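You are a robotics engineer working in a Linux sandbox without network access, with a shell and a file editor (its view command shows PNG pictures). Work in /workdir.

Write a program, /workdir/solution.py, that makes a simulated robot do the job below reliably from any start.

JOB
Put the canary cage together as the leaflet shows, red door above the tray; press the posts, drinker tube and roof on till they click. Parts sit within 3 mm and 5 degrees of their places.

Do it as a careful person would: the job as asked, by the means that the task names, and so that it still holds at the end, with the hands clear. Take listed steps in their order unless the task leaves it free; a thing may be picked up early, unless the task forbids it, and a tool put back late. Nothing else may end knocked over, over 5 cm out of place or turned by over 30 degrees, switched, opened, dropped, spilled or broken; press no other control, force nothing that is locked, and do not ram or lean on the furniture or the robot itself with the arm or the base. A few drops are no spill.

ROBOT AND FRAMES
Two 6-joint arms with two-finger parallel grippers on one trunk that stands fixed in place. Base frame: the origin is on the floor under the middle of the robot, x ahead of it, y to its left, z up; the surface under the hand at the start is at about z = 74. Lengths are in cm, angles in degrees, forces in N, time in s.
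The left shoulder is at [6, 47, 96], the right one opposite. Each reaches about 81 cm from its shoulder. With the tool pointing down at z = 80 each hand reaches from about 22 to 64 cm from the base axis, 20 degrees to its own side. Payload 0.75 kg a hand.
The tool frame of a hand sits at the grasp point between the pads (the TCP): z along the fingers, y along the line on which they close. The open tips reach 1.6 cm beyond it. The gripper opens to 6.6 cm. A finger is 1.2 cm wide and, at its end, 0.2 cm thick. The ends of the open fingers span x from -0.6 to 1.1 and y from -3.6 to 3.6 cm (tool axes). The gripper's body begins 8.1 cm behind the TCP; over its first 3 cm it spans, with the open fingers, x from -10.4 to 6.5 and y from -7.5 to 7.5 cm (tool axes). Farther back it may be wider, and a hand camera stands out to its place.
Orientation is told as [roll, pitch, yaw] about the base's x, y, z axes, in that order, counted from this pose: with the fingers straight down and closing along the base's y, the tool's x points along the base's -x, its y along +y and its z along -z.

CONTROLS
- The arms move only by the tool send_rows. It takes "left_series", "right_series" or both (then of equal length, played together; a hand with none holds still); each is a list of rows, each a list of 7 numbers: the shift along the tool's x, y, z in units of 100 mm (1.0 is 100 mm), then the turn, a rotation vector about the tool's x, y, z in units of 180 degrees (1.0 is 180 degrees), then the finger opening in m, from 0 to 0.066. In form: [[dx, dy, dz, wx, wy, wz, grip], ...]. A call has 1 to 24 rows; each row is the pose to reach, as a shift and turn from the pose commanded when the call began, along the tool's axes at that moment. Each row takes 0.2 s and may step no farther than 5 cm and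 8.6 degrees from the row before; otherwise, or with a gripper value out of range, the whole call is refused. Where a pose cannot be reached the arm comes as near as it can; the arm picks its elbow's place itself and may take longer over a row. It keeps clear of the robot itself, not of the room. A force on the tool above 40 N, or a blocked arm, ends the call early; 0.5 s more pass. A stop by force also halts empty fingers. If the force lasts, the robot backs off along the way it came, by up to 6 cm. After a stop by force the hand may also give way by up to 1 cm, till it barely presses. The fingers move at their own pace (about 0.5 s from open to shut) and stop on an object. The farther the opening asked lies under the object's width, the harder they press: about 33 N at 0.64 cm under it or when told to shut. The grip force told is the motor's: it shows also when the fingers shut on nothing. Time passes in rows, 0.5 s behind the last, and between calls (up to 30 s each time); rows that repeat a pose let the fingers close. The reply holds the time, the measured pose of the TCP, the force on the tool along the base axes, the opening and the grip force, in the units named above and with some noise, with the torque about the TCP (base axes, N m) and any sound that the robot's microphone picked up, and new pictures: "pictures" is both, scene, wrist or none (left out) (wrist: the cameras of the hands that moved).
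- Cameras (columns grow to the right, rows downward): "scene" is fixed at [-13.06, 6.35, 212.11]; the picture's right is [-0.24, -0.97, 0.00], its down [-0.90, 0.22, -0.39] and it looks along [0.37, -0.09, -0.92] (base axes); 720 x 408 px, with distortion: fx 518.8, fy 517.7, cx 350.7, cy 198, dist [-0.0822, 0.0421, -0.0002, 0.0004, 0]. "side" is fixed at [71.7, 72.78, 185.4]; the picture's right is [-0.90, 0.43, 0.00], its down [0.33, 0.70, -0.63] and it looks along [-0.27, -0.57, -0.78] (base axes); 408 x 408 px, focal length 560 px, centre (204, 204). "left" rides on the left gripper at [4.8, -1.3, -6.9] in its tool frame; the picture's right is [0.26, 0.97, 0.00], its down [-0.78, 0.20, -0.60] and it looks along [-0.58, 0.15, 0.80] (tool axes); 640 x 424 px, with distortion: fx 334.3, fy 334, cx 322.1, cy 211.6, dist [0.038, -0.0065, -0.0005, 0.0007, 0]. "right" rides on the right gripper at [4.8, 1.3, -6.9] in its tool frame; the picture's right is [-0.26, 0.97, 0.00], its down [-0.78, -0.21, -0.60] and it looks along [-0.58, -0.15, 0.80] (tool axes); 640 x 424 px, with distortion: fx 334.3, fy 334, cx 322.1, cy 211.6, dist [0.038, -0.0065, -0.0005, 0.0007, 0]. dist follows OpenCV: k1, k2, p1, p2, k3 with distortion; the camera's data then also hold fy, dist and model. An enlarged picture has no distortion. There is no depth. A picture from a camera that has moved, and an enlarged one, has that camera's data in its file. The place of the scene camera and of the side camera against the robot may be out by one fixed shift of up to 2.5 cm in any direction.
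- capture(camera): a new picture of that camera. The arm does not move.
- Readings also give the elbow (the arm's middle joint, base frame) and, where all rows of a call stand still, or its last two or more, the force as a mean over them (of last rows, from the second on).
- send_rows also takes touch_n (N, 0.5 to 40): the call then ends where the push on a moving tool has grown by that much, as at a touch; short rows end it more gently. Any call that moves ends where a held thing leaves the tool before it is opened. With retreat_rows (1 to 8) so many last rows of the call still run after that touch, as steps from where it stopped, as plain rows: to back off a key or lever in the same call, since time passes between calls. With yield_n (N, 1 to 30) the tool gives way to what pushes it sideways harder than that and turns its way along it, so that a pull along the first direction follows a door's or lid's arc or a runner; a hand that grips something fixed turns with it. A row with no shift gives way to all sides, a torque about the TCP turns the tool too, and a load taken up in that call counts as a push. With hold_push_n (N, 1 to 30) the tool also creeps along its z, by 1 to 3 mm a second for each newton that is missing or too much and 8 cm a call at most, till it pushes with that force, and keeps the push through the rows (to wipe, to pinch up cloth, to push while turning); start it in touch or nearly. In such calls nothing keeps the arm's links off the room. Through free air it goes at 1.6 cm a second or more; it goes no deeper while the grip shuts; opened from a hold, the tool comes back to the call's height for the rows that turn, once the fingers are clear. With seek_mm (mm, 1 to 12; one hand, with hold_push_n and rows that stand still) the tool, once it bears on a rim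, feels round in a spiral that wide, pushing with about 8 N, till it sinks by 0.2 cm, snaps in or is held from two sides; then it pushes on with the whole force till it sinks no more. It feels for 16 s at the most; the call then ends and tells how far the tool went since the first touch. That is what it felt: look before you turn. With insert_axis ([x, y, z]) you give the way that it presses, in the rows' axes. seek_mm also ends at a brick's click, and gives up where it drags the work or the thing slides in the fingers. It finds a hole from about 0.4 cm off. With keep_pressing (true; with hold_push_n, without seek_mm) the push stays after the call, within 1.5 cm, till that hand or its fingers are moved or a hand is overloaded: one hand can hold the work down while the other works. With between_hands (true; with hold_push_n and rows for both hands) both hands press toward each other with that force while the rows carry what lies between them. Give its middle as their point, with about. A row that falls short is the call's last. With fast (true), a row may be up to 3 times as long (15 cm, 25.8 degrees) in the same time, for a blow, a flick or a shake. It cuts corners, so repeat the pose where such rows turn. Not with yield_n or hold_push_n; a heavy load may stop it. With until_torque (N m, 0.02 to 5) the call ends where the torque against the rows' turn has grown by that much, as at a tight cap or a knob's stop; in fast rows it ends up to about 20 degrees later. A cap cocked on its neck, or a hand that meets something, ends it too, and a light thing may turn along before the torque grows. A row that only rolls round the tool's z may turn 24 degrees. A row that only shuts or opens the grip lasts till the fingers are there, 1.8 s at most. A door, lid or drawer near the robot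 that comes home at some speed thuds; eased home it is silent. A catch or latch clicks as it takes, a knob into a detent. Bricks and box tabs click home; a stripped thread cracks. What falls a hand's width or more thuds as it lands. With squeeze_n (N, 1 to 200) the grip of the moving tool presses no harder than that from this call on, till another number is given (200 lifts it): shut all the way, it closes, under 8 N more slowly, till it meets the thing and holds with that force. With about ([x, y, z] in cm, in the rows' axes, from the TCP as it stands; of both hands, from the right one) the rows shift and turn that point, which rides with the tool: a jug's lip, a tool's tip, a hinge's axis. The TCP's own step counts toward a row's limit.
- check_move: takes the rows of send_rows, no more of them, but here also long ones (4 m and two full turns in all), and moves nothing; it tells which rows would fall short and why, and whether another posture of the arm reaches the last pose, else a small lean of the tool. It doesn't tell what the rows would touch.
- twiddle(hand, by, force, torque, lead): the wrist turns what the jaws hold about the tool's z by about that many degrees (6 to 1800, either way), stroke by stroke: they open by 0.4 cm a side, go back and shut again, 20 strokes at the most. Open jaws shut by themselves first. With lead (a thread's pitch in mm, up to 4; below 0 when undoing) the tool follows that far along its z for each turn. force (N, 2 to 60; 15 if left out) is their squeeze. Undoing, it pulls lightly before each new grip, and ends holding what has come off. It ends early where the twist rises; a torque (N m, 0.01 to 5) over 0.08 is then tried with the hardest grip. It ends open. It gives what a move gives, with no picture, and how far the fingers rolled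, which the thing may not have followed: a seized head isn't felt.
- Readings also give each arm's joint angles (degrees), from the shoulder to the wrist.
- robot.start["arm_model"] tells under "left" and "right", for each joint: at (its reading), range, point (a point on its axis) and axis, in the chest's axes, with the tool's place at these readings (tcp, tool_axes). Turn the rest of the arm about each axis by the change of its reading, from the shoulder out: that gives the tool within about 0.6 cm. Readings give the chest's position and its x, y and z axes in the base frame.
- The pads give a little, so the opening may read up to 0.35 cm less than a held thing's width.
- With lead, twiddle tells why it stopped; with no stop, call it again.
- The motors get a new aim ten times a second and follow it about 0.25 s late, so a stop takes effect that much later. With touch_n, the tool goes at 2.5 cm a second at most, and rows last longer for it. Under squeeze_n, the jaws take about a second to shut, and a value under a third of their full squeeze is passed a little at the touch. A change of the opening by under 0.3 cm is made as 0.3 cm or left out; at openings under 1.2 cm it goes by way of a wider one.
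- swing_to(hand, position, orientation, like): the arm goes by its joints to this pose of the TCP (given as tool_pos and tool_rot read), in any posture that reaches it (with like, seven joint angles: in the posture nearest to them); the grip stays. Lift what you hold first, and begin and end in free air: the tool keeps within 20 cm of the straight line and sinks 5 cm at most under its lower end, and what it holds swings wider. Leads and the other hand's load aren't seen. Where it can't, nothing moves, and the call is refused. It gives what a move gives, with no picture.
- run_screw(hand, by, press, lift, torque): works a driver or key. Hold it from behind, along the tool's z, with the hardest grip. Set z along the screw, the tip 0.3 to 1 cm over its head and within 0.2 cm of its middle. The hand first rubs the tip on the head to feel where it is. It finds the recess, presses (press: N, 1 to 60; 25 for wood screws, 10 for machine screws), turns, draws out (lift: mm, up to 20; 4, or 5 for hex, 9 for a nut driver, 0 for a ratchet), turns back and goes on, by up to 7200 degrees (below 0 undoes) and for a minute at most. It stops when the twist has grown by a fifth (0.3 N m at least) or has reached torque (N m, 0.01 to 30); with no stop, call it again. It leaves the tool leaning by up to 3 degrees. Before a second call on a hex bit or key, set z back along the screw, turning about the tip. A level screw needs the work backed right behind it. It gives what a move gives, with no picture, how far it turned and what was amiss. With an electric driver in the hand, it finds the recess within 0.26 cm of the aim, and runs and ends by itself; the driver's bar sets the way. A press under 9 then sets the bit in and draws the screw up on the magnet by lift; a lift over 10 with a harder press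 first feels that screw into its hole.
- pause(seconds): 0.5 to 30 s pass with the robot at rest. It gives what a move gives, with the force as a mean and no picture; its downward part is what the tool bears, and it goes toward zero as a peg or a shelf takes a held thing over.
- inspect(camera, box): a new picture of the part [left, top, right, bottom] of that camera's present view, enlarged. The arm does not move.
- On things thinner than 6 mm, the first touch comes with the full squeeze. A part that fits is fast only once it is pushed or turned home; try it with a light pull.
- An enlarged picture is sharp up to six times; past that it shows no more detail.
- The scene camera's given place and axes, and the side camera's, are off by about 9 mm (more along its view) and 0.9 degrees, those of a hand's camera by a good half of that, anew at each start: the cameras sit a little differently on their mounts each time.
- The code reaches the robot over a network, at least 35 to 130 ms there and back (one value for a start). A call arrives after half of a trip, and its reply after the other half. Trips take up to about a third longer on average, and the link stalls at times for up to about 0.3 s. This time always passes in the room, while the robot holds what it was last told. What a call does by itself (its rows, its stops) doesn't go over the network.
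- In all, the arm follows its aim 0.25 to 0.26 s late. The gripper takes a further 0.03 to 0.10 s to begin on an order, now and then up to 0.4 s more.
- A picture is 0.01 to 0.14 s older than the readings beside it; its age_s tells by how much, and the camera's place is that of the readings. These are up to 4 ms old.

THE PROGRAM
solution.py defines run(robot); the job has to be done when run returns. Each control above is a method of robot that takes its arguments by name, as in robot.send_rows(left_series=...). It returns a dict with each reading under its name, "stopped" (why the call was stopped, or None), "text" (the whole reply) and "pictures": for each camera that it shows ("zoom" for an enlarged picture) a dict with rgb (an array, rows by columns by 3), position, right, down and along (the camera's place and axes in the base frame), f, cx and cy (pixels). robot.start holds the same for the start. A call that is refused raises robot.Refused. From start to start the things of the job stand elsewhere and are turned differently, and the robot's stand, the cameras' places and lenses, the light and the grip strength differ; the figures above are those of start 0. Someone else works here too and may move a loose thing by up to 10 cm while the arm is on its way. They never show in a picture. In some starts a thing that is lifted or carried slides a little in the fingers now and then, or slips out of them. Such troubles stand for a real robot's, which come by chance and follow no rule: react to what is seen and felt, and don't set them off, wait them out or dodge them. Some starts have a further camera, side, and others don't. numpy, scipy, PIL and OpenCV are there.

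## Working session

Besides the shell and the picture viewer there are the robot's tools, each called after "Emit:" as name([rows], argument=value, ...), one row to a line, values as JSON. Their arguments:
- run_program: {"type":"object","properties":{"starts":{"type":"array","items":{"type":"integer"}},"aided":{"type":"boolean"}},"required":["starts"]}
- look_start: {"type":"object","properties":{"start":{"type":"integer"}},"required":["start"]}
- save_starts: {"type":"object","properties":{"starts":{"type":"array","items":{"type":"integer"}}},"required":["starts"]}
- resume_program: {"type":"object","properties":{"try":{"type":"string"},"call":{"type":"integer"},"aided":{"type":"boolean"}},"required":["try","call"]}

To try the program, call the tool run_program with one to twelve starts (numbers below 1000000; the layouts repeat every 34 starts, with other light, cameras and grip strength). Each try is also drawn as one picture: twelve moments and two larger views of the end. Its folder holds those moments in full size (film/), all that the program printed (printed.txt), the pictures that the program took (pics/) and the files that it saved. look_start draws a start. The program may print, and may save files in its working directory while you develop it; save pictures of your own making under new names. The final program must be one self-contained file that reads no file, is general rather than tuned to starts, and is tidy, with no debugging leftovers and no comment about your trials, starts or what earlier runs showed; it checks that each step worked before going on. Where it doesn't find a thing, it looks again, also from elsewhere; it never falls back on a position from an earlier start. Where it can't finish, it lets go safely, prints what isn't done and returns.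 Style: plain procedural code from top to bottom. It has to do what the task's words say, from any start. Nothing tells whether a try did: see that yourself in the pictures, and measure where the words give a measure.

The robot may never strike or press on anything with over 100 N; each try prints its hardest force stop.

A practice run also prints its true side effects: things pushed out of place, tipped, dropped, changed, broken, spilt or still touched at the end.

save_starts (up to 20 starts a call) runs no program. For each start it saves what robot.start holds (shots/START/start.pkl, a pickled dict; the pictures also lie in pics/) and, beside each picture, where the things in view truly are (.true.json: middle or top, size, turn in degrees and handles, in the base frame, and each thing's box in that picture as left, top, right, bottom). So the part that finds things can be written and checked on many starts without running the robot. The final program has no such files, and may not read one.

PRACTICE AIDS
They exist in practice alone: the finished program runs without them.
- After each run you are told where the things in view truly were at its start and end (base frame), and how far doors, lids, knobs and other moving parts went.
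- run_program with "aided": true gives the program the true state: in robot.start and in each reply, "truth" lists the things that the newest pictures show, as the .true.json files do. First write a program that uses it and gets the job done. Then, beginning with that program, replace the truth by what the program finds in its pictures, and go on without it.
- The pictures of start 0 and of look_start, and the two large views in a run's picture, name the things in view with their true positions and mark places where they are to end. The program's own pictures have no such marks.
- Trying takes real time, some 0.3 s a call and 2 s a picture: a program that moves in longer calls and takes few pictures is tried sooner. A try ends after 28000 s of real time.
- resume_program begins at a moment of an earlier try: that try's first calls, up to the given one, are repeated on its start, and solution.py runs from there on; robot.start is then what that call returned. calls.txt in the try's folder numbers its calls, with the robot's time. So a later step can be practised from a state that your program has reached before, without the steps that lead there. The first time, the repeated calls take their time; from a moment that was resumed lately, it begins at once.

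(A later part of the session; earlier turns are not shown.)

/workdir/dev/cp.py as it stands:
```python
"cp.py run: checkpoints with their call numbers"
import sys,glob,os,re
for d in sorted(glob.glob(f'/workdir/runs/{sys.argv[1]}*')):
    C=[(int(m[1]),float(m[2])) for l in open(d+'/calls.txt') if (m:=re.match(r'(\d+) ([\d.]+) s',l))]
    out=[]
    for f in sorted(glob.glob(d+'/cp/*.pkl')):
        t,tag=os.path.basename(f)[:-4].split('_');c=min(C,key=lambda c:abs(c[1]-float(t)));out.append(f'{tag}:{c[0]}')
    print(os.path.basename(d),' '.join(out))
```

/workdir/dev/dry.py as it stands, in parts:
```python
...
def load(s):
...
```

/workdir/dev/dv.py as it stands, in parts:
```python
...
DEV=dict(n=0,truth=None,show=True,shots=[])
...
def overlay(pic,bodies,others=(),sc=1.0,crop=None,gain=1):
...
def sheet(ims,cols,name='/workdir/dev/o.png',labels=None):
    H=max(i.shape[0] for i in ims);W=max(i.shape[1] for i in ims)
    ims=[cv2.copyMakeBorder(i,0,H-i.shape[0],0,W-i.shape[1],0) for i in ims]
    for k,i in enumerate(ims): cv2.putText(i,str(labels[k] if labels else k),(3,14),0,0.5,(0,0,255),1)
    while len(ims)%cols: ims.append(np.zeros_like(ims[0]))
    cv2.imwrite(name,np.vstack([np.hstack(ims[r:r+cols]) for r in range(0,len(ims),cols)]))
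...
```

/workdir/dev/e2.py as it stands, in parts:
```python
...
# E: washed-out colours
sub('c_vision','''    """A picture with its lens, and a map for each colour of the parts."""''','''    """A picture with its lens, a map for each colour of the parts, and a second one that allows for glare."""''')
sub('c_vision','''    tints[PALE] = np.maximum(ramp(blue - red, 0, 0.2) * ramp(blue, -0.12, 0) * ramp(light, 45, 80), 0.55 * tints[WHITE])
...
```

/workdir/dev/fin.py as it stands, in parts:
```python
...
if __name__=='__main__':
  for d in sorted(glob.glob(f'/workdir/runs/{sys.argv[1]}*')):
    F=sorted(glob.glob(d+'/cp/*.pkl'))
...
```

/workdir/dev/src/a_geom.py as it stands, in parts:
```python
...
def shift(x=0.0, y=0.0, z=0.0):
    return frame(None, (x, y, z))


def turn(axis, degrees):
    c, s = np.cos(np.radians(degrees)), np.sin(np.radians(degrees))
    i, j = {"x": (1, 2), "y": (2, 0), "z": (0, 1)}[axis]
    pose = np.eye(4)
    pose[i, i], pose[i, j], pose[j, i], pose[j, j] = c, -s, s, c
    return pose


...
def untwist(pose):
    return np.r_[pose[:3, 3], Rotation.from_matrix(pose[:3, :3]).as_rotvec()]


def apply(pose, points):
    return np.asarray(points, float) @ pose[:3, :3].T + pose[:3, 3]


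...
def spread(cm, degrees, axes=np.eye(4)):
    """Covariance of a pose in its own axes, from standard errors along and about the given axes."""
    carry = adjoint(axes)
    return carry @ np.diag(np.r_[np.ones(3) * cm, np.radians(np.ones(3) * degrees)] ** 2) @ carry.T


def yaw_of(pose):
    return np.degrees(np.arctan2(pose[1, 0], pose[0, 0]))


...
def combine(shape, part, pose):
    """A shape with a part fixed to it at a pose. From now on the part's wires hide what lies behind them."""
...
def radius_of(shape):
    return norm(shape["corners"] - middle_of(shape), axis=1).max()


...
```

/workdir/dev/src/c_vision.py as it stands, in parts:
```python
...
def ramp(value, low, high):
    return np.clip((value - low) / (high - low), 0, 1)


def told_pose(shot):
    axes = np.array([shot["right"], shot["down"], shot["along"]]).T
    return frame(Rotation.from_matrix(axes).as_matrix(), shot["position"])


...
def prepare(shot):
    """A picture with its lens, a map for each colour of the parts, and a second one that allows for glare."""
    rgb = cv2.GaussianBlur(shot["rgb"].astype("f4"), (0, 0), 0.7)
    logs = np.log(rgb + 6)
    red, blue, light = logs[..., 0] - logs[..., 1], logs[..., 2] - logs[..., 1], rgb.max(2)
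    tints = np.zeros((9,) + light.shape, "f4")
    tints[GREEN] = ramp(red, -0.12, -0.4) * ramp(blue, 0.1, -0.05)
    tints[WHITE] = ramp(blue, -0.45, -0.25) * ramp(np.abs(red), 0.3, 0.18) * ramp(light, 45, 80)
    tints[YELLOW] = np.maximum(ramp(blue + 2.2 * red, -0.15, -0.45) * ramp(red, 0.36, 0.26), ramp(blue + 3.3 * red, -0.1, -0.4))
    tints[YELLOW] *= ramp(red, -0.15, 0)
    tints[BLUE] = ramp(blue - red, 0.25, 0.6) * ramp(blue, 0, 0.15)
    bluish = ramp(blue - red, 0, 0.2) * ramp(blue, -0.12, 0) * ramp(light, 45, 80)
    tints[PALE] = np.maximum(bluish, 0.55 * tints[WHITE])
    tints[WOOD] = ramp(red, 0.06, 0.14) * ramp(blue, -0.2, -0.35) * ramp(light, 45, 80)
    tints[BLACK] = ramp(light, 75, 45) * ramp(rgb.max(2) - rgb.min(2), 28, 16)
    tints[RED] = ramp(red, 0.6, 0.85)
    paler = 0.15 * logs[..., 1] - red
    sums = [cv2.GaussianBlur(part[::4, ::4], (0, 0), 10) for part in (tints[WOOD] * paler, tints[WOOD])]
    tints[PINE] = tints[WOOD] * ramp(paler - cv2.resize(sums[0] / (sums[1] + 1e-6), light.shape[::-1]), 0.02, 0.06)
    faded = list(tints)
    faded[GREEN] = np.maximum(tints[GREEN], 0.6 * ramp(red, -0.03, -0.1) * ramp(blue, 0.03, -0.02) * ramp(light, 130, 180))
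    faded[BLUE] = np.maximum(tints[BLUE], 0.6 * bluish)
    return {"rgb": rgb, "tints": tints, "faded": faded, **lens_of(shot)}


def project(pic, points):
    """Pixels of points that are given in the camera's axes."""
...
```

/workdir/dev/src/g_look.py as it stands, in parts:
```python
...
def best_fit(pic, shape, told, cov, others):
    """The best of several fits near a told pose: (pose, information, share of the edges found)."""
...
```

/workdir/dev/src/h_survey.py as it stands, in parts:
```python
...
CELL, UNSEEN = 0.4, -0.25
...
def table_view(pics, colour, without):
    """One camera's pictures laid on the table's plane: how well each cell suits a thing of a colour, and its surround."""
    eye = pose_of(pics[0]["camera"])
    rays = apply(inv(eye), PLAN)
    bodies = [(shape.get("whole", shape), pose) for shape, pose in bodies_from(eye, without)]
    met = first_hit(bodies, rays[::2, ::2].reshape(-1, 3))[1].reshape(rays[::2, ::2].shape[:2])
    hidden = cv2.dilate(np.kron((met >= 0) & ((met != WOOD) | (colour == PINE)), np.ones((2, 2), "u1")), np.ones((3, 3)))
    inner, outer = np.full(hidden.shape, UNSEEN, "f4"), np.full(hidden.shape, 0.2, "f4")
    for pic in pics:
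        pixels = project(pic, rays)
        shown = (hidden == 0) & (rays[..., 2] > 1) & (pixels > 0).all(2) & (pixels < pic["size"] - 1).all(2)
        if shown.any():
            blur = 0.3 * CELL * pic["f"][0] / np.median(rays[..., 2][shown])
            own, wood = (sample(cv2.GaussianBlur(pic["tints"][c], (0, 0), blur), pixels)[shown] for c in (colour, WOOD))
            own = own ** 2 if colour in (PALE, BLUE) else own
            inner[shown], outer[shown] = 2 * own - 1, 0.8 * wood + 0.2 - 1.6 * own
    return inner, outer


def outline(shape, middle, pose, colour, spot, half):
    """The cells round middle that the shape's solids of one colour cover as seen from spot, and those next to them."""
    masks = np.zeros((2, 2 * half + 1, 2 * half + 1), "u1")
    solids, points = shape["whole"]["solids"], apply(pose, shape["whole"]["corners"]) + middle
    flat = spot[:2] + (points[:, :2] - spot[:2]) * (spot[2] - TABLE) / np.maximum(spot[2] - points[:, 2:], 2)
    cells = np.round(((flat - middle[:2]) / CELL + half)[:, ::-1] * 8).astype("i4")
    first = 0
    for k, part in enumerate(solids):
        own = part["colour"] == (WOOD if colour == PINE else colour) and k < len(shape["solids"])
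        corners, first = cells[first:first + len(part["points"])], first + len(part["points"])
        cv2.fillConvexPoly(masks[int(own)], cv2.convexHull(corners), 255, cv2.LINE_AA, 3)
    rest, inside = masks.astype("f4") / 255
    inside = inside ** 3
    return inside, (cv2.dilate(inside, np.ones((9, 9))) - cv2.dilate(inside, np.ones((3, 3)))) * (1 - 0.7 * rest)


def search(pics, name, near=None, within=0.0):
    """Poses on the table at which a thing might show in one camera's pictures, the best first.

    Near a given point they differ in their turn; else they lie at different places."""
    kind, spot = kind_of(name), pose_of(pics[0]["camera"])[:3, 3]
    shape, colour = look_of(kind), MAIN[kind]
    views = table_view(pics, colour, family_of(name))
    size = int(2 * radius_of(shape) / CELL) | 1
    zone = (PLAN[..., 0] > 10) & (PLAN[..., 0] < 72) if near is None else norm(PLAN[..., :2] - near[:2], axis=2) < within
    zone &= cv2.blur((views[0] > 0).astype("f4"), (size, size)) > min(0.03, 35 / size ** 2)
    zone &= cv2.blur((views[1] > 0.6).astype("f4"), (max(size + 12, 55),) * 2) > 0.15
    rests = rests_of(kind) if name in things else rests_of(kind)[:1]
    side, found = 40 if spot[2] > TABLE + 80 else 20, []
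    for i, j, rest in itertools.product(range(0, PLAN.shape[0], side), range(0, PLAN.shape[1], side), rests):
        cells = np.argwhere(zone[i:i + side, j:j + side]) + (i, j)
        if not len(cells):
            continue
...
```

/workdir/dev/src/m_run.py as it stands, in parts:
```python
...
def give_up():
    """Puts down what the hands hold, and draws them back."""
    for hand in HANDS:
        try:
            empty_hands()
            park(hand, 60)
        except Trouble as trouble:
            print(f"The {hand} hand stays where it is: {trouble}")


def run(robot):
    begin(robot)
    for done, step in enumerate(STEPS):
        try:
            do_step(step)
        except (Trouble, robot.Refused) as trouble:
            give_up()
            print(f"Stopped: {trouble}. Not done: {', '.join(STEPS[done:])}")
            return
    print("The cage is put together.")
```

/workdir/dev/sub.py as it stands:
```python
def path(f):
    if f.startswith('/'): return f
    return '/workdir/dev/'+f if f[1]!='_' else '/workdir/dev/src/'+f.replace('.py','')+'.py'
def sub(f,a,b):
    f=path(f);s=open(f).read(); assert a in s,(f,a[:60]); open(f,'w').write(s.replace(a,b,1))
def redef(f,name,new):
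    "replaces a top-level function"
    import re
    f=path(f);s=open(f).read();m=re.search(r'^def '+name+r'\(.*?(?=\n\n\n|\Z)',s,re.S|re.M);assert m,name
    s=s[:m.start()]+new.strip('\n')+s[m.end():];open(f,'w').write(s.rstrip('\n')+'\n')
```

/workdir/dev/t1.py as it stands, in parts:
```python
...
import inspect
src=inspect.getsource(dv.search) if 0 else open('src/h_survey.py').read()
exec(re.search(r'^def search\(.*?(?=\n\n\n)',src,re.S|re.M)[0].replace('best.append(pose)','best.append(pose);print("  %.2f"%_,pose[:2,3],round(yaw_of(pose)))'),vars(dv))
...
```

View /workdir/dev/o.png

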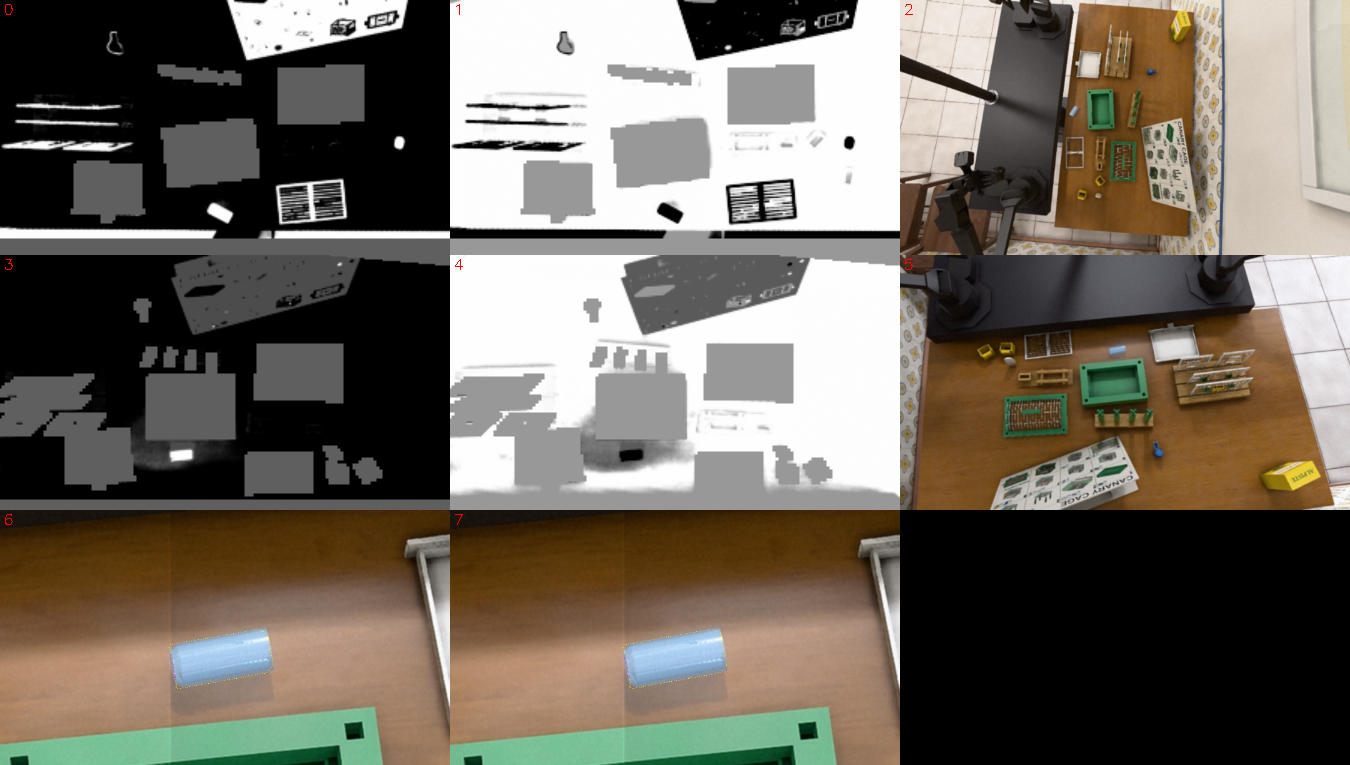

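```bash
cd /workdir/dev; python - <<'EOF'
from sub import *
sub('c_vision','''    bluish = ramp(blue - red, 0, 0.2) * ramp(blue, -0.12, 0) * ramp(light, 45, 80)
    tints[PALE] = np.maximum(bluish, 0.55 * tints[WHITE])
''','''    tints[PALE] = np.maximum(ramp(blue - red, 0, 0.2) * ramp(blue, -0.12, 0) * ramp(light, 45, 80), 0.2 * tints[WHITE])
''')
sub('c_vision','''0.6 * bluish)
''','''0.6 * tints[PALE])
    faded[PALE] = np.maximum(tints[PALE], 0.55 * tints[WHITE])
''')
sub('h_survey','''            own = own ** 2 if colour in (PALE, BLUE) else own
''','')
sub('h_survey','''    masks = np.zeros((2, 2 * half + 1, 2 * half + 1), "u1")
''','''    masks = np.zeros((2, 6 * half + 3, 6 * half + 3), "u1")
''')
sub('h_survey','''/ CELL + half)[:, ::-1] * 8).astype("i4")''','''/ CELL + half)[:, ::-1] * 24 + 8).astype("i4")''')
sub('h_survey','''255, cv2.LINE_AA, 3)
    rest, inside = masks.astype("f4") / 255
    inside = inside ** 3
''','''255, shift=3)
    rest, inside = (cv2.resize(mask, (2 * half + 1,) * 2, interpolation=cv2.INTER_AREA).astype("f4") / 255 for mask in masks)
    inside = inside ** 2
''')
EOF
sed -i 's/^    if name==.tube.:/    if name=="tube":/' t1.py; python t1.py; cat d1.txt | tail -n +16
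```

```text
027_start32
  0.18 [ 70.4 -40.4] -72
  0.17 [46.8 33.6] 90
  0.15 [70.4 -8.8] -132
  0.12 [71.6 63.2] -174
  0.10 [ 63.6 -17.6] -162
027_start22
  0.12 [26.8   4.14] 180
  0.12 [26.8  10.26] 0
near
  0.12 [26.8   4.14] 180
  0.12 [26.8  10.26] 0
  0.10 [24.03  9.94] 40
  0.08 [24.03  4.86] 140
  0.08 [27.97  5.26] -140
[26.6  10.39 75.12] 0.5180020920487947
near
  0.12 [26.8   4.14] 180
  0.12 [26.8  10.26] 0
  0.10 [24.03  9.94] 40
  0.08 [24.03  4.86] 140
  0.08 [27.97  5.26] -140
[26.59 10.39 75.14] 0.5147876940838458
14 cpu 72 t 197 grips 8 []
15 cpu 77 t 151 grips 6 []
16 cpu 126 t 192 grips 8 []
17 cpu 96 t 175 grips 7 []
```

```bash
cd /workdir/dev; python - <<'EOF'
from sub import *
sub('h_survey','''    size = int(2 * radius_of(shape) / CELL) | 1
''','''    if kind in ("post rack", "panel rack"):
        views = cv2.dilate(views[0], np.ones((2, 2))), views[1]
    size = int(2 * radius_of(shape) / CELL) | 1
''')
EOF
python t1.py | head -6; timeout 540 python sv.py "027_start(22|32|13|30)|026_start(4|1|2)|028_start(100|11)"; cat d1.txt | tail -n +20
```

```text
027_start32
  0.33 [47.6 33.2] -90
  0.27 [ 70.8 -41.6] -72
  0.22 [ 26.8 -27.2] -90
  0.18 [69.6 -8.8] -132
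  0.13 [47.2 40. ] 90
026_start1 L1 eye [ 22. -27. 184.] missing []    tube [ 24. -15.] roof [ 55. -42.] 44s
026_start2 L2 eye [ 15. -20. 183.] missing []    tube [ 28. -19.] roof [ 52. -38.] 49s
026_start4 L4 eye [ 26. -13. 183.] missing []    tube [33. -4.] roof [ 60. -32.] 47s
027_start13 L13 eye [ 41.  -7. 185.] missing []    tube [51. 14.] roof [ 50. -30.] 39s
027_start22 L22 eye [ 72.   3. 183.] missing []   tube[0.52] tube [27. 10.] roof [ 48. -24.] 43s
027_start30 L30 eye [ 21. -34. 181.] missing []    tube [29. 14.] roof [ 50. -28.] 36s
027_start32 L32 eye [ 50. -21. 183.] missing []    tube [22. -6.] roof [ 54. -30.] 39s
028_start100 L32 eye [  4. -26. 211.] missing []    tube [23. -7.] roof [ 56. -31.] 36s
028_start110 L8 eye [ -3.  16. 212.] missing []    tube [27. -2.] roof [ 55. -44.] 41s
028_start111 L9 eye [ 24. -23. 182.] missing []    tube [33. -7.] roof [ 57. -30.] 38s
028_start112 L10 eye [  7. -26. 211.] missing []    tube [ 28. -13.] roof [ 56. -44.] 38s
18 cpu 90 t 199 grips 8 []
19 cpu 91 t 189 grips 8 []
20 cpu 91 t 164 grips 7 []
21 cpu 92 t 181 grips 7 []
22 cpu 43 t 167 grips 6 []
23 cpu 90 t 186 grips 7 []
```

```bash
cd /workdir/dev; cat d1.txt | tail -n +26; pgrep -af "dry.py|sv.py"; grep -n "own \*\* \|inside \*\* \|< -0.4\|dilate(views" src/h_survey.py; cat build.py | head -60; cat ../solution.py
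```

```text
24 cpu 87 t 188 grips 8 []
25 cpu 77 t 185 grips 8 []
26 cpu 86 t 242 grips 10 []
27 cpu 107 t 202 grips 8 []
28 cpu 73 t 154 grips 6 []
29 cpu 76 t 233 grips 9 []
31 cpu 73 t 198 grips 8 []
32 cpu 99 t 168 grips 7 []
33 cpu 83 t 191 grips 8 []
82:    inside = inside ** 2
94:        views = cv2.dilate(views[0], np.ones((2, 2))), views[1]
116:            if inside.max() < -0.4:
"build.py [out]: joins the source parts into one file without the dev calls"
import ast,glob,sys,re,builtins
HEAD='''"""Puts the canary cage together, in the order of the leaflet.

The parts are known by their shapes. They are found in the scene camera's pictures and then measured against the hands
and against each other by fitting their edges, with one Kalman filter for all poses and for the arms' own errors.
Each part is taken up, passed to another grasp if its seat can't be reached otherwise, lined up by sight and seated.
A click or a look confirms each step, and a step that went wrong is tried again.
"""
'''
out=[]
for f in sorted(glob.glob('/workdir/dev/src/[a-z]_*.py')):
    s=open(f).read();L=s.split('\n');drop=set()
    for n in ast.walk(ast.parse(s)):
        if isinstance(n,ast.Expr) and isinstance(n.value,ast.Call) and getattr(n.value.func,'id','') in('log','show','checkpoint'):
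            drop|=set(range(n.lineno-1,n.end_lineno))
    out.append('\n'.join(l for k,l in enumerate(L) if k not in drop).strip('\n'))
src=HEAD+'\n\n\n'.join(out)+'\n'
tree=ast.parse(src)
names=[n for n in ast.walk(tree) if isinstance(n,ast.Name)]
loads={n.id for n in names if isinstance(n.ctx,ast.Load)}
top={n.name for n in tree.body if isinstance(n,(ast.FunctionDef,ast.ClassDef))}|{t.id for n in tree.body if isinstance(n,ast.Assign) for x in n.targets for t in ast.walk(x) if isinstance(t,ast.Name)}
top|={(a.asname or a.name) for n in tree.body if isinstance(n,(ast.Import,ast.ImportFrom)) for a in n.names}
print('unused top:',top-loads-{'run'})
for fn in tree.body:
    if isinstance(fn,ast.FunctionDef):
        st={n.id for n in ast.walk(fn) if isinstance(n,ast.Name) and isinstance(n.ctx,ast.Store)}|{a.arg for n in ast.walk(fn) if isinstance(n,ast.arguments) for a in n.args+([n.kwarg] if n.kwarg else [])+([n.vararg] if n.vararg else [])}
        st|={n.name for n in ast.walk(fn) if isinstance(n,(ast.FunctionDef,ast.ExceptHandler)) and n is not fn and n.name}
        ld={n.id for n in ast.walk(fn) if isinstance(n,ast.Name) and isinstance(n.ctx,ast.Load)}
        if st-ld-{'_'}: print('unused in',fn.name,st-ld-{'_'})
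        if ld-st-top-set(dir(builtins)): print('UNDEFINED in',fn.name,ld-st-top-set(dir(builtins)))
open(sys.argv[1] if len(sys.argv)>1 else '/workdir/solution.py','w').write(src)
print(src.count('\n'),'lines, longest',max(map(len,src.split('\n'))))
import sys
sys.path.insert(0, '/workdir/dev')
from dv import *
def run(robot):
    dev_run(robot, 99)
```

```bash
cd /workdir/dev; python cp.py 027_start25 | grep -i "s9\|s8"; python cp.py 027_start18 | grep -i "s9"; sed 's/99/12/' stub.py > ../solution.py; cat lg.sh
```

```text
027_start25 s1:38 s2:80 heldgrille:89 s3:97 heldtray:109 s4:130 s5:176 heldpost3:188 s6:216 heldpost4:234 s7:254 heldpost2:266 s8:279 heldpost1:292 s9:311 trouble:321 trouble:336 trouble:340
027_start18 s1:37 s2:66 heldgrille:75 s3:83 trouble:103 heldtray:120 s4:143 trouble:172 s5:238 heldpost1:250 s6:264 heldpost2:272 s7:289 heldpost3:299 s8:315 heldpost4:323 s9:338 trouble:349 trouble:351
#!/bin/bash
# lg.sh run from-regex [exclude]
d=$(ls -d /workdir/runs/$1* | head -1)
awk -v p="$2" '$0~p{f=1} f' $d/out.txt | grep -vE "^    [a-z{~^]|^    +[~^]|Traceback|votes|${3:-zzzz}" | sed -E 's/np\.(float64|int64)\(([^)]*)\)/\2/g; s/([0-9]\.[0-9]{2})[0-9]+/\1/g; s/ +/ /g; s/ camera//; s/File "\/workdir\/dev\/(src\/)?//' | cut -c1-${W:-170}
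```

Emit:
resume_program(try="027_start25", call=311, aided=true)

```text
start 25: the program ran to its end; ended at 710 s after 61 calls; force stops 0; side effects: none; picture: runs/029_start25/film.png
truly, at the start (base frame, cm): cage base middle [51.5, -15.4, 76.3], turned -88.0 degrees; dirt tray middle [39.9, 13.9, 75.0], turned -66.0 degrees; floor grille middle [36.3, -40.6, 75.1], turned 114.0 degrees; door panel middle [64.6, 17.8, 81.5], turned -99.0 degrees; clip panel middle [67.6, 17.3, 81.5], turned 81.0 degrees; end panel middle [60.0, 25.8, 81.5], turned -99.0 degrees; end panel middle [57.7, 11.6, 81.5], turned -99.0 degrees; perch middle [48.3, -40.4, 75.8], turned 5.0 degrees; perch middle [51.9, -40.1, 75.8], turned 5.0 degrees; cuttlebone middle [61.4, -37.9, 77.5], turned -26.0 degrees; seed feeder middle [39.1, -23.2, 76.0], turned 151.0 degrees; seed feeder middle [40.8, -66.3, 76.0], turned 120.0 degrees; drinker foot middle [36.0, -8.1, 76.1], turned -20.0 degrees; corner post middle [65.3, -6.6, 83.0], turned -93.0 degrees; corner post middle [65.0, -11.6, 83.0], turned -93.0 degrees; corner post middle [64.7, -16.6, 83.0], turned -93.0 degrees
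truly, at the end (base frame, cm): cage base middle [34.3, -0.2, 76.3], turned -89.0 degrees; dirt tray middle [31.8, -0.2, 75.4], turned -89.0 degrees; floor grille middle [34.3, -0.1, 77.7], turned -89.0 degrees; door panel middle [28.8, -0.3, 85.5], turned -89.0 degrees; clip panel middle [39.5, -0.1, 85.5], turned 91.0 degrees; end panel middle [58.6, 25.7, 81.5], turned -97.0 degrees; end panel middle [56.8, 11.4, 81.5], turned -96.0 degrees; perch middle [48.3, -40.4, 75.8], turned 5.0 degrees; perch middle [51.9, -40.1, 75.8], turned 5.0 degrees; cuttlebone middle [61.4, -37.9, 77.5], turned -26.0 degrees; seed feeder middle [29.9, 30.1, 76.0], turned -125.0 degrees; seed feeder middle [40.8, -66.3, 76.0], turned 120.0 degrees; drinker foot middle [28.2, -22.2, 76.1], turned 180.0 degrees; corner post middle [28.4, -10.3, 85.3], turned 0.0 degrees; corner post middle [28.1, 9.7, 85.3], turned -88.0 degrees; corner post middle [40.1, 9.9, 85.3], turned 1.0 degrees
done 12 cpu 38 rss ['201516']
```

```bash
cd /workdir/dev; W=140 ./lg.sh 029_start25 "STEP 9" "settle|lead" | head -70
```

```text
 600.7 STEP 9 clip panel
 600.7 sight scene roof: share 0.81 d2 0.2 [ 0. 0.03 0.05 0.01 0.01 -0. ]
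 600.7 sight scene feeder 1: share 0.79 d2 0.1 [-0.07 -0.05 -0.25 -0.01 0.04 0.03]
 600.7 sight scene foot: share 0.71 d2 0.4 [-0.07 -0.07 -0.33 -0.02 0.02 0.04]
 600.7 sight scene tube: share 0.86 d2 0.5 [ 0.12 -0.55 -0.13 0.02 0. 0. ]
 600.7 sight scene cuttlebone: share 0.88 d2 0.0 [ 0.02 0.02 0.07 0.03 0.01 -0.02]
 600.7 sight scene base: share 0.71 d2 1.1 [ 0.09 0.08 -0.05 0.03 0.01 0.32]
 600.7 rack (3.56, 10, 20)
 615.0 sight left end panel 1: share 0.56 d2 1.1 [-0.14 -0.27 -0.16 -0.84 0.26 -0.12]
 616.5 sight left end panel 1: share 0.56 d2 9.4 [ 0.1 0.13 0.07 0.6 0.05 -0.01]
 616.5 measure end panel 1 doubt 0.12 {'end panel 1': [True]}
 620.3 grip left end panel 1 width 0.31 of 0.40 off [-0.14 -0.08 -0.07 -0.02 0.02 -0.24]
 624.9 sight scene clip panel: share 0.67 d2 3.6 [-0.24 -0.16 0.02 -2.65 0.12 -2.59]
 624.9 sight scene door panel: share 0.58 d2 4.8 [-0.04 -0.18 0.08 -2.62 0.12 -0.01]
 624.9 sight scene end panel 2: share 0.65 d2 1.3 [-0.08 0.01 0.03 1.59 -0.05 0.03]
 624.9 sight scene end panel 1: share 0.67 d2 2.5 [ 0.02 0.05 0. 2.47 -0.05 0.18]
 624.9 sight scene panel rack: share 0.75 d2 2.6 [-0.16 0.19 -0.42 -0.05 -0.02 -0.08]
 624.9 measure panel rack doubt 0.12 {'panel rack': [True], 'end panel 1': [True], 'end panel 2': [True], 'door panel': [True], 'clip panel'
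 624.9 plan clip panel {'cost': 2.31, 'hand': 'left', 'hold': 2.3, 'route': 0}
 628.3 sight left clip panel: share 0.58 d2 0.2 [ 0.01 0.06 -0.08 0.08 -0.09 0.06]
 629.8 measure clip panel doubt 0.14 {'clip panel': []}
 632.4 grip left clip panel width 0.33 of 0.40 off [-0.04 0.06 0.07 -0.04 -0.43 -0.33]
 633.8 sight left clip panel: share 0.55 d2 1.0 [-0.21 0.13 0.06 0.54 1.03 0.11]
 633.8 plan clip panel {'cost': 0.08, 'hand': 'left', 'hold': 0.0, 'route': 0}
 633.8 == checkpoint held clip panel cpu 14
 638.8 sight left base: share 0.72 d2 0.5 [ 0.09 0.03 0.04 -0.03 -0.19 0.1 ]
 638.8 sight scene base: share 0.86 d2 0.4 [ 0.02 -0.03 0.08 0.03 0.01 0.08]
 638.8 sight scene clip panel: share 0.73 d2 3.1 [-0. 0.04 -0.1 -0.07 -0.56 -0.27]
 638.8 measure clip panel doubt 0.07 {'clip panel': [True], 'base': [True]}
 649.8 sight scene base: share 0.84 d2 0.1 [ 0.03 -0.02 0.06 0.01 -0. 0.03]
 649.8 sight scene clip panel: share 0.69 d2 0.1 [ 0.01 -0.05 0.02 -0.38 -0.19 0.13]
 649.8 sight left base: share 0.81 d2 2.7 [ 0.21 -0.05 -0.02 -0.02 -0.18 -0.26]
 649.8 sight left clip panel: share 0.60 d2 0.7 [ 0.01 -0.04 0.02 -0.17 0.04 -0.05]
 649.8 measure clip panel doubt 0.12 {'clip panel': [True, True], 'base': [True, True]}
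 649.8 seated? clip panel [True, True] off 0.10 [ 0.03 -0.07 0.01 -0.48 -0.13 0.16] ERR [-0.06 -0.02 0.04] tilt 1
 649.8 == checkpoint s10 cpu 20
 649.8 errors base -0.2,0.1,0.0/-0 tray -0.2,0.1,-0.0/-0 gril -0.3,0.1,0.1/0 door -0.2,0.1,-0.0/0 clip -0.2,0.1,0.1/-0 end -0.3,0.0,0.1/-0 e
 649.8 STEP 10 door panel
 649.8 sight scene roof: share 0.81 d2 0.1 [0. 0.02 0.03 0.01 0.01 0. ]
 649.8 sight scene feeder 1: share 0.79 d2 0.1 [-0.07 -0.05 -0.23 -0.01 0.05 0.03]
 649.8 sight scene foot: share 0.71 d2 0.3 [-0.06 -0.06 -0.26 -0.02 0.01 0.02]
 649.8 sight scene tube: share 0.86 d2 0.4 [ 0.12 -0.54 -0.13 0.02 0. 0. ]
 649.8 sight scene cuttlebone: share 0.89 d2 0.0 [ 0.02 0.02 0.06 0.03 0.01 -0.01]
 649.8 sight scene base: share 0.70 d2 0.3 [-0.02 0.03 -0.05 0.02 0.01 -0.01]
 649.8 sight scene feeder 2: share 0.83 d2 0.1 [-0.06 -0.01 -0.09 -0.02 0.07 0.05]
 649.8 rack (0.39, 0, 0)
 649.8 plan door panel {'cost': 0.39, 'hand': 'left', 'hold': 0.3, 'route': 0}
 659.4 sight left door panel: share 0.58 d2 3.3 [-0.04 -0.2 -0.24 -0.81 0.02 0. ]
 661.0 measure door panel doubt 0.13 {'door panel': []}
 663.7 grip left door panel width 0.33 of 0.40 off [ 0.04 -0.04 0.08 0.12 -0.09 0.12]
 665.1 sight left door panel: share 0.66 d2 1.0 [ 0.12 -0.09 -0.02 -0.12 -0.48 0.11]
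 665.1 plan door panel {'cost': 0.05, 'hand': 'left', 'hold': 0.0, 'route': 0}
 665.1 == checkpoint held door panel cpu 23
 671.5 sight left base: share 0.70 d2 0.7 [ 0.19 0.12 0.05 0.15 -0.22 0.13]
 671.5 sight scene base: share 0.76 d2 0.3 [-0.01 0. -0.03 0.04 0.01 0.02]
 671.5 sight scene door panel: share 0.57 d2 1.5 [-0.02 0.01 0. 0.12 0.4 -0.31]
 671.5 measure door panel doubt 0.07 {'door panel': [True], 'base': [True]}
 682.8 sight scene base: share 0.71 d2 0.4 [ 0.04 -0.01 0.01 0.04 0. 0.18]
 682.8 sight scene door panel: share 0.53 d2 0.1 [ 0.01 0.02 0.02 -0.22 -0.11 0.03]
 682.8 sight left base: share 0.67 d2 1.7 [ 0.22 -0.06 0.1 -0.03 -0.21 -0.17]
 682.8 sight left door panel: share 0.57 d2 1.3 [-0.01 0.04 0.02 0.18 0.06 0.08]
 682.8 measure door panel doubt 0.14 {'door panel': [True, True], 'base': [True, True]}
 682.8 seated? door panel [True, True] off 0.10 [ 0. 0.05 0.03 -0.11 -0.04 0.13] ERR [-0.03 -0.03 0.09] tilt 0
 682.8 == checkpoint s11 cpu 30
 682.8 errors base -0.2,0.1,0.0/-0 tray -0.2,0.1,-0.0/-0 gril -0.2,0.1,0.1/-1 door -0.3,0.2,0.1/-0 clip -0.2,0.1,0.1/-0 end -0.1,0.0,0.1/-0 
 682.8 STEP 11 rack
 682.8 rack back (3.38, 17.26)
 699.8 wider end panel 1: share 0.42 -> 0.44 d2 0
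 699.8 sight left end panel 1: share 0.42 d2 0.5 [ 0.21 0.01 0.04 0.1 -0.14 0.19]
 701.3 sight left end panel 1: share 0.54 d2 0.9 [ 0.09 0.08 0.12 0.44 -2.7 -0.27]
```

```bash
cd /workdir/dev; python - <<'EOF'
from sub import *
sub('m_run','''        except (Trouble, robot.Refused) as trouble:
            give_up()''','''        except Exception as trouble:
            give_up()''')
sub('m_run','''        except Trouble as trouble:
            print(f"The {hand}''','''        except (Trouble, state.robot.Refused) as trouble:
            print(f"The {hand}''')
EOF
python build.py
```

```text
unused top: set()
2600 lines, longest 171
```

Emit:
run_program(starts=[12])

```text
start 12: the program ran to its end; ended at 1152 s after 639 calls; force stops 0; side effects: none; picture: runs/030_start12/film.png
truly, at the start (base frame, cm): cage base middle [40.6, -11.8, 76.3], turned 84.0 degrees; dirt tray middle [32.3, 25.1, 75.0], turned -116.0 degrees; floor grille middle [27.6, -35.4, 75.1], turned -98.0 degrees; door panel middle [55.2, 20.5, 81.5], turned -100.0 degrees; clip panel middle [58.2, 20.0, 81.5], turned 80.0 degrees; end panel middle [50.8, 28.6, 81.5], turned -100.0 degrees; end panel middle [48.3, 14.4, 81.5], turned -100.0 degrees; perch middle [37.6, -33.3, 75.8], turned 3.0 degrees; perch middle [41.2, -33.1, 75.8], turned 3.0 degrees; cuttlebone middle [36.3, -48.0, 77.5], turned 4.0 degrees; seed feeder middle [26.7, -49.4, 76.0], turned -133.0 degrees; seed feeder middle [39.5, -55.3, 76.0], turned 6.0 degrees; drinker foot middle [25.4, 6.5, 76.1], turned 122.0 degrees; corner post middle [55.8, -2.7, 83.0], turned -75.0 degrees; corner post middle [57.1, -7.5, 83.0], turned -75.0 degrees; corner post middle [58.3, -12.3, 83.0],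 turned -75.0 degrees
truly, at the end (base frame, cm): cage base middle [33.7, -2.6, 76.3], turned -89.0 degrees; dirt tray middle [31.3, -2.7, 75.4], turned -89.0 degrees; floor grille middle [33.8, -2.6, 77.7], turned 91.0 degrees; door panel middle [28.2, -2.8, 85.5], turned -89.0 degrees; clip panel middle [39.0, -2.6, 85.5], turned 91.0 degrees; end panel middle [33.8, -12.7, 85.5], turned -179.0 degrees; end panel middle [33.6, 7.3, 85.5], turned 1.0 degrees; perch middle [33.7, 1.8, 85.6], turned 91.0 degrees; perch middle [33.7, -7.3, 85.6], turned -89.0 degrees; cuttlebone middle [38.9, -2.6, 86.9], turned 91.0 degrees; seed feeder middle [29.5, 29.9, 76.0], turned -125.0 degrees; seed feeder middle [39.5, -55.3, 76.0], turned 6.0 degrees; drinker foot middle [21.9, -12.7, 75.3], turned 103.0 degrees; corner post middle [39.6, 7.4, 85.3], turned 1.0 degrees; corner post middle [39.9, -12.6, 85.3], turned -89.0 degrees; corner post middle [27.6, 7.3, 85.3], turned 0.0 degrees
grille: the grille is not in its place; trying again
door panel: the door panel does not slide down; trying again
door panel: the door panel does not slide down; trying again
foot: the foot is not in its place; trying again
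foot: the foot was not found; trying again
Stopped: 'NoneType' object is not subscriptable. Not done: foot, feeder, feeder, tube, roof, finish
```

View /workdir/runs/030_start12/film.png

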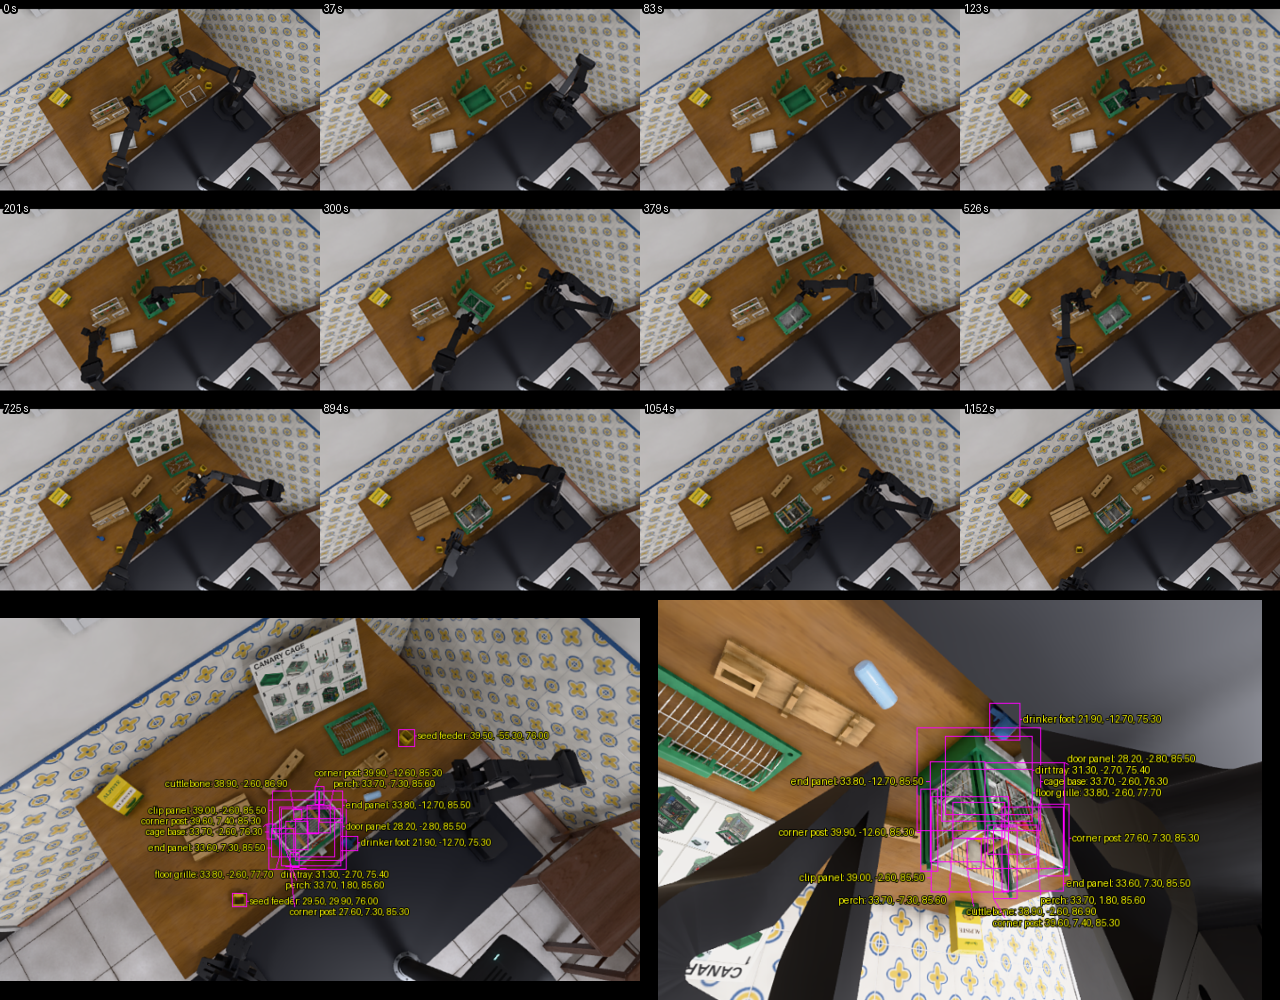

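```bash
cd /workdir/runs/030_start12; ls; ls pics | wc -l; ls pics | grep png | tail -75 | tr '\n' ' '; sed -n '560,640p' calls.txt | cut -c1-90 | awk '{printf "%s | ", $0}' | cut -c1-3000
```

```text
calls.txt
film
film.png
pics
printed.txt
solution.py
458
513_left.png 515_zoom.png 516_zoom.png 517_zoom.png 519_zoom.png 525_right.png 527_right.png 528_zoom.png 532_right.png 537_right.png 538_zoom.png 539_zoom.png 540_zoom.png 544_zoom.png 551_right.png 554_right.png 555_zoom.png 559_right.png 564_right.png 565_zoom.png 566_zoom.png 567_zoom.png 569_zoom.png 571_zoom.png 577_zoom.png 579_right.png 584_zoom.png 592_left.png 594_left.png 600_zoom.png 602_zoom.png 603_zoom.png 604_zoom.png 608_zoom.png 613_zoom.png 616_left.png 617_zoom.png 623_zoom.png 630_zoom.png 631_zoom.png 632_zoom.png 634_zoom.png 635_zoom.png 638_zoom.png 639_zoom.png 641_zoom.png 643_zoom.png 644_zoom.png 646_zoom.png 648_zoom.png 649_zoom.png 650_zoom.png 651_left.png 654_scene.png 655_zoom.png 656_zoom.png 657_zoom.png 659_right.png 660_zoom.png 662_left.png 663_zoom.png 665_right.png 666_zoom.png 668_left.png 670_right.png 671_zoom.png 673_left.png 675_left.png 677_right.png 679_right.png 681_left.png 683_left.png 686_zoom.png 687_zoom.png 689_zoom.png 560 1003.9 s send_rows | 561 1005.1 s send_rows | 562 1005.1 s inspect | 563 1012.0 s send_rows | 564 1012.7 s send_rows | 565 1012.8 s capture | 566 1014.9 s inspect | 567 1016.3 s send_rows | 568 1017.1 s send_rows | 569 1017.9 s send_rows | 570 1020.3 s send_rows | 571 1021.9 s send_rows | 572 1023.3 s inspect | 573 1025.5 s send_rows | 574 1026.2 s send_rows | 575 1027.0 s send_rows | 576 1027.8 s send_rows | 577 1029.0 s send_rows | 578 1030.4 s send_rows | 579 1032.3 s inspect | 580 1036.6 s inspect | 581 1039.9 s inspect | 582 1045.1 s send_rows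 | 583 1045.2 s inspect | 584 1049.0 s inspect | 585 1054.3 s send_rows | 586 1054.3 s inspect | 587 1057.3 s inspect | 588 1062.5 s send_rows | 589 1062.6 s inspect | 590 1069.2 s send_rows | 591 1069.2 s inspect | 592 1069.5 s inspect | 593 1076.7 s send_rows | 594 1076.8 s inspect | 595 1079.1 s send_rows | 596 1080.0 s inspect | 597 1082.2 s inspect | 598 1084.3 s inspect | 599 1085.0 s capture | 600 1089.6 s send_rows | 601 1092.7 s send_rows | 602 1092.8 s capture | 603 1093.0 s inspect | 604 1093.1 s inspect | 605 1093.4 s inspect | 606 1096.9 s send_rows | 607 1097.0 s capture | 608 1097.5 s inspect | 609 1101.2 s send_rows | 610 1101.3 s capture | 611 1101.9 s inspect | 612 1104.9 s send_rows | 613 1105.0 s capture | 614 1105.5 s inspect | 615 1107.8 s send_rows | 616 1107.9 s capture | 617 1111.4 s send_rows | 618 1111.5 s capture | 619 1111.8 s inspect | 620 1115.1 s send_rows | 621 1115.2 s capture | 622 1117.2 s send_rows | 623 1117.3 s capture | 624 1120.3 s send_rows | 625 1120.4 s capture | 626 1123.5 s send_rows | 627 1123.6 s capture | 628 1126.2 s send_rows | 629 1126.3 s capture | 630 1128.3 s send_rows | 631 1128.5 s capture | 632 1133.2 s send_rows | 633 1138.2 s send_rows | 634 1138.3 s inspect | 635 1138.5 s inspect | 636 1145.8 s send_rows | 637 1145.9 s inspect | 638 1149.8 s send_rows | 639 1151.8 s send_rows | 
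```

```bash
cd /workdir/dev; cat > pv.py <<'EOF'
"pv.py RUN cols scale n1 n2 ...: sheet of a run's own pictures"
import sys,glob,cv2,numpy as np
d=glob.glob(f'/workdir/runs/{sys.argv[1]}*')[0];cols,sc=int(sys.argv[2]),float(sys.argv[3]);ims=[]
for n in sys.argv[4:]:
    f=glob.glob(f'{d}/pics/{int(n):03d}_*.png')[0];im=cv2.resize(cv2.imread(f),(int(680*sc),int(420*sc)),interpolation=cv2.INTER_AREA);cv2.putText(im,n,(3,14),0,.5,(0,0,255),1);ims.append(im)
while len(ims)%cols: ims.append(ims[0]*0)
cv2.imwrite('/workdir/dev/o.png',np.vstack([np.hstack(ims[r:r+cols]) for r in range(0,len(ims),cols)]))
EOF
python pv.py 030 3 0.62 608 613 616 617 623 630 631 632 634 655 670 683; cp stub.py ../solution.py
```

```text
(no output)
```

View /workdir/dev/o.png

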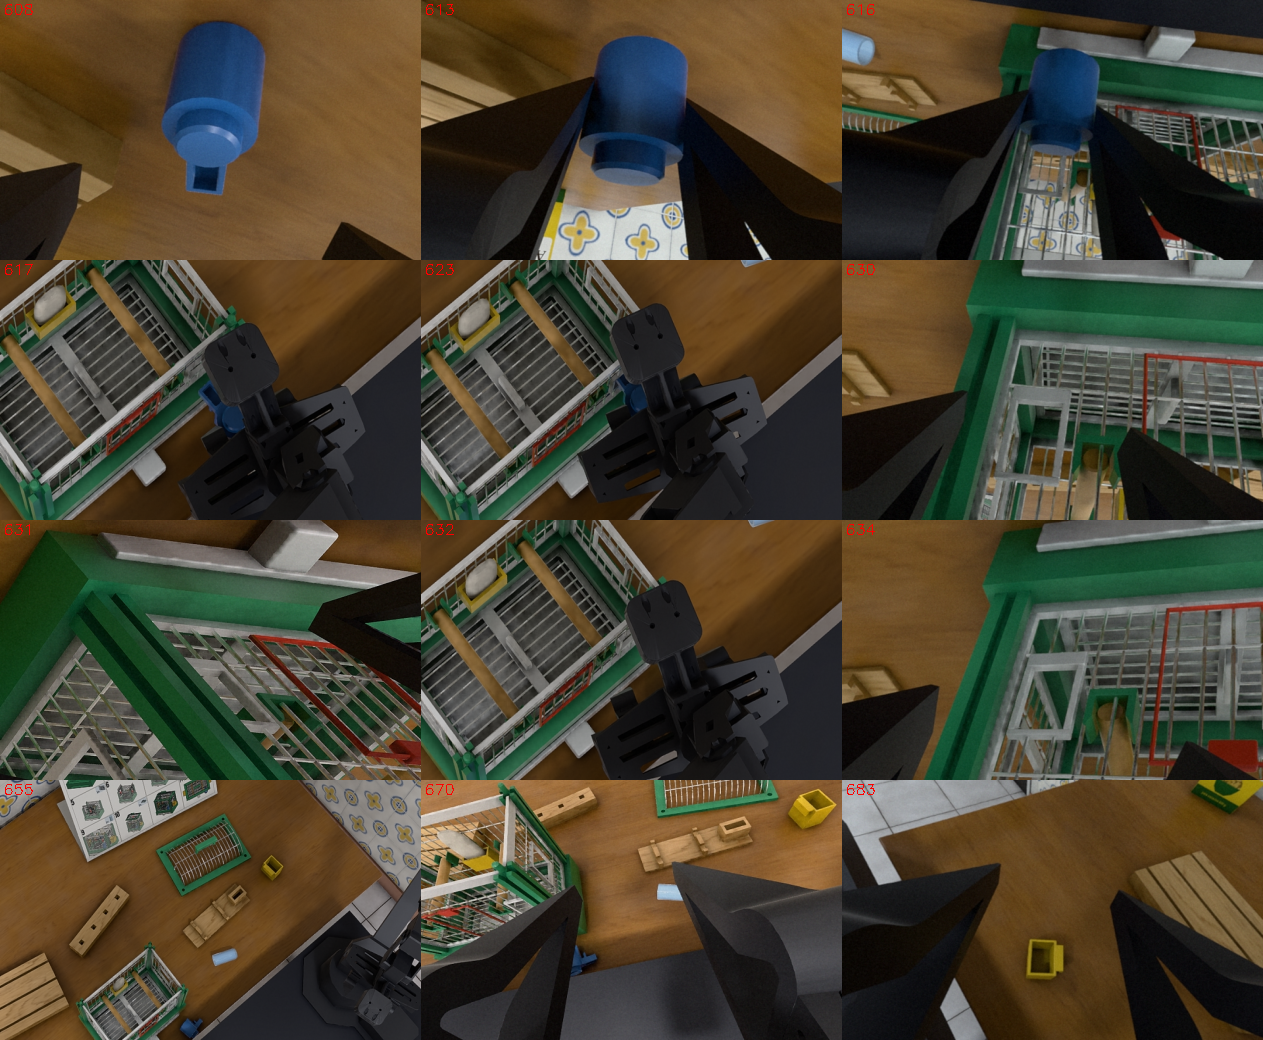

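```bash
cd /workdir/dev; cat > t1.py <<'EOF'
from dv import *
d='/workdir/runs/030_start12/pics/';DEV['show']=False;state.random=np.random.default_rng(0)
sh=SHAPES['base']
for k in('post','clip panel','door panel','end panel'):
    for s in SEATS[k]: sh=combine(sh,SHAPES[k],s)
ims=[]
for n,step in(('616_left',shift(0,-3.5,1.5)),('617_zoom',shift(0,-3.5,1.5)),('623_zoom',shift())):
    j=json.load(open(d+n+'.json'));shot={**j,'rgb':cv2.imread(d+n+'.png')[:,:,::-1].copy()};pic=prepare(shot);eye=told_pose(shot)
    B=inv(eye)@shift(33.7,-2.6,74)@turn('z',-89)
    B,_,s,_=best_fit(pic,sh,B,spread(1.2,2.5 if 'left' in n else 1),[]);B,_,s,_=best_fit(pic,sh,B,spread(.3,1),[])
    F0=B@SEATS['foot'][0]@step
    F,_,s2,_=best_fit(pic,SHAPES['foot'],F0,spread(.5,6),[])
    print(n,'base',(eye@B)[:3,3],'%.1f'%yaw_of(eye@B),round(s,2),'foot',untwist(inv(F0)@F)*[1,1,1,57,57,57],round(s2,2))
    c=project(pic,apply(F0,(0,1.5,2)));crop=np.r_[np.maximum(c-110,0),np.maximum(c-110,0)+220]
    ims+=[overlay(pic,[],sc=2.2,crop=crop,gain=1.8),overlay(pic,[(sh,B),(SHAPES['foot'],F0)],sc=2.2,crop=crop,gain=1.8)]
sheet(ims[0::2]+ims[1::2],3)
EOF
python t1.py
```

```text
616_left base [33.85 -2.1  74.43] -89.4 0.15 foot [ -0.17   0.1   -0.47  -7.69   1.24 -12.55] 0.58
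617_zoom base [34.65 -0.12 72.37] -91.1 0.39 foot [-0.29 -0.31 -0.22 -5.4  -0.08  3.72] 0.44
623_zoom base [34.89 -0.26 72.19] -90.5 0.34 foot [ 0.63 -1.04  0.04  8.06 -8.39 -4.53] 0.19
```

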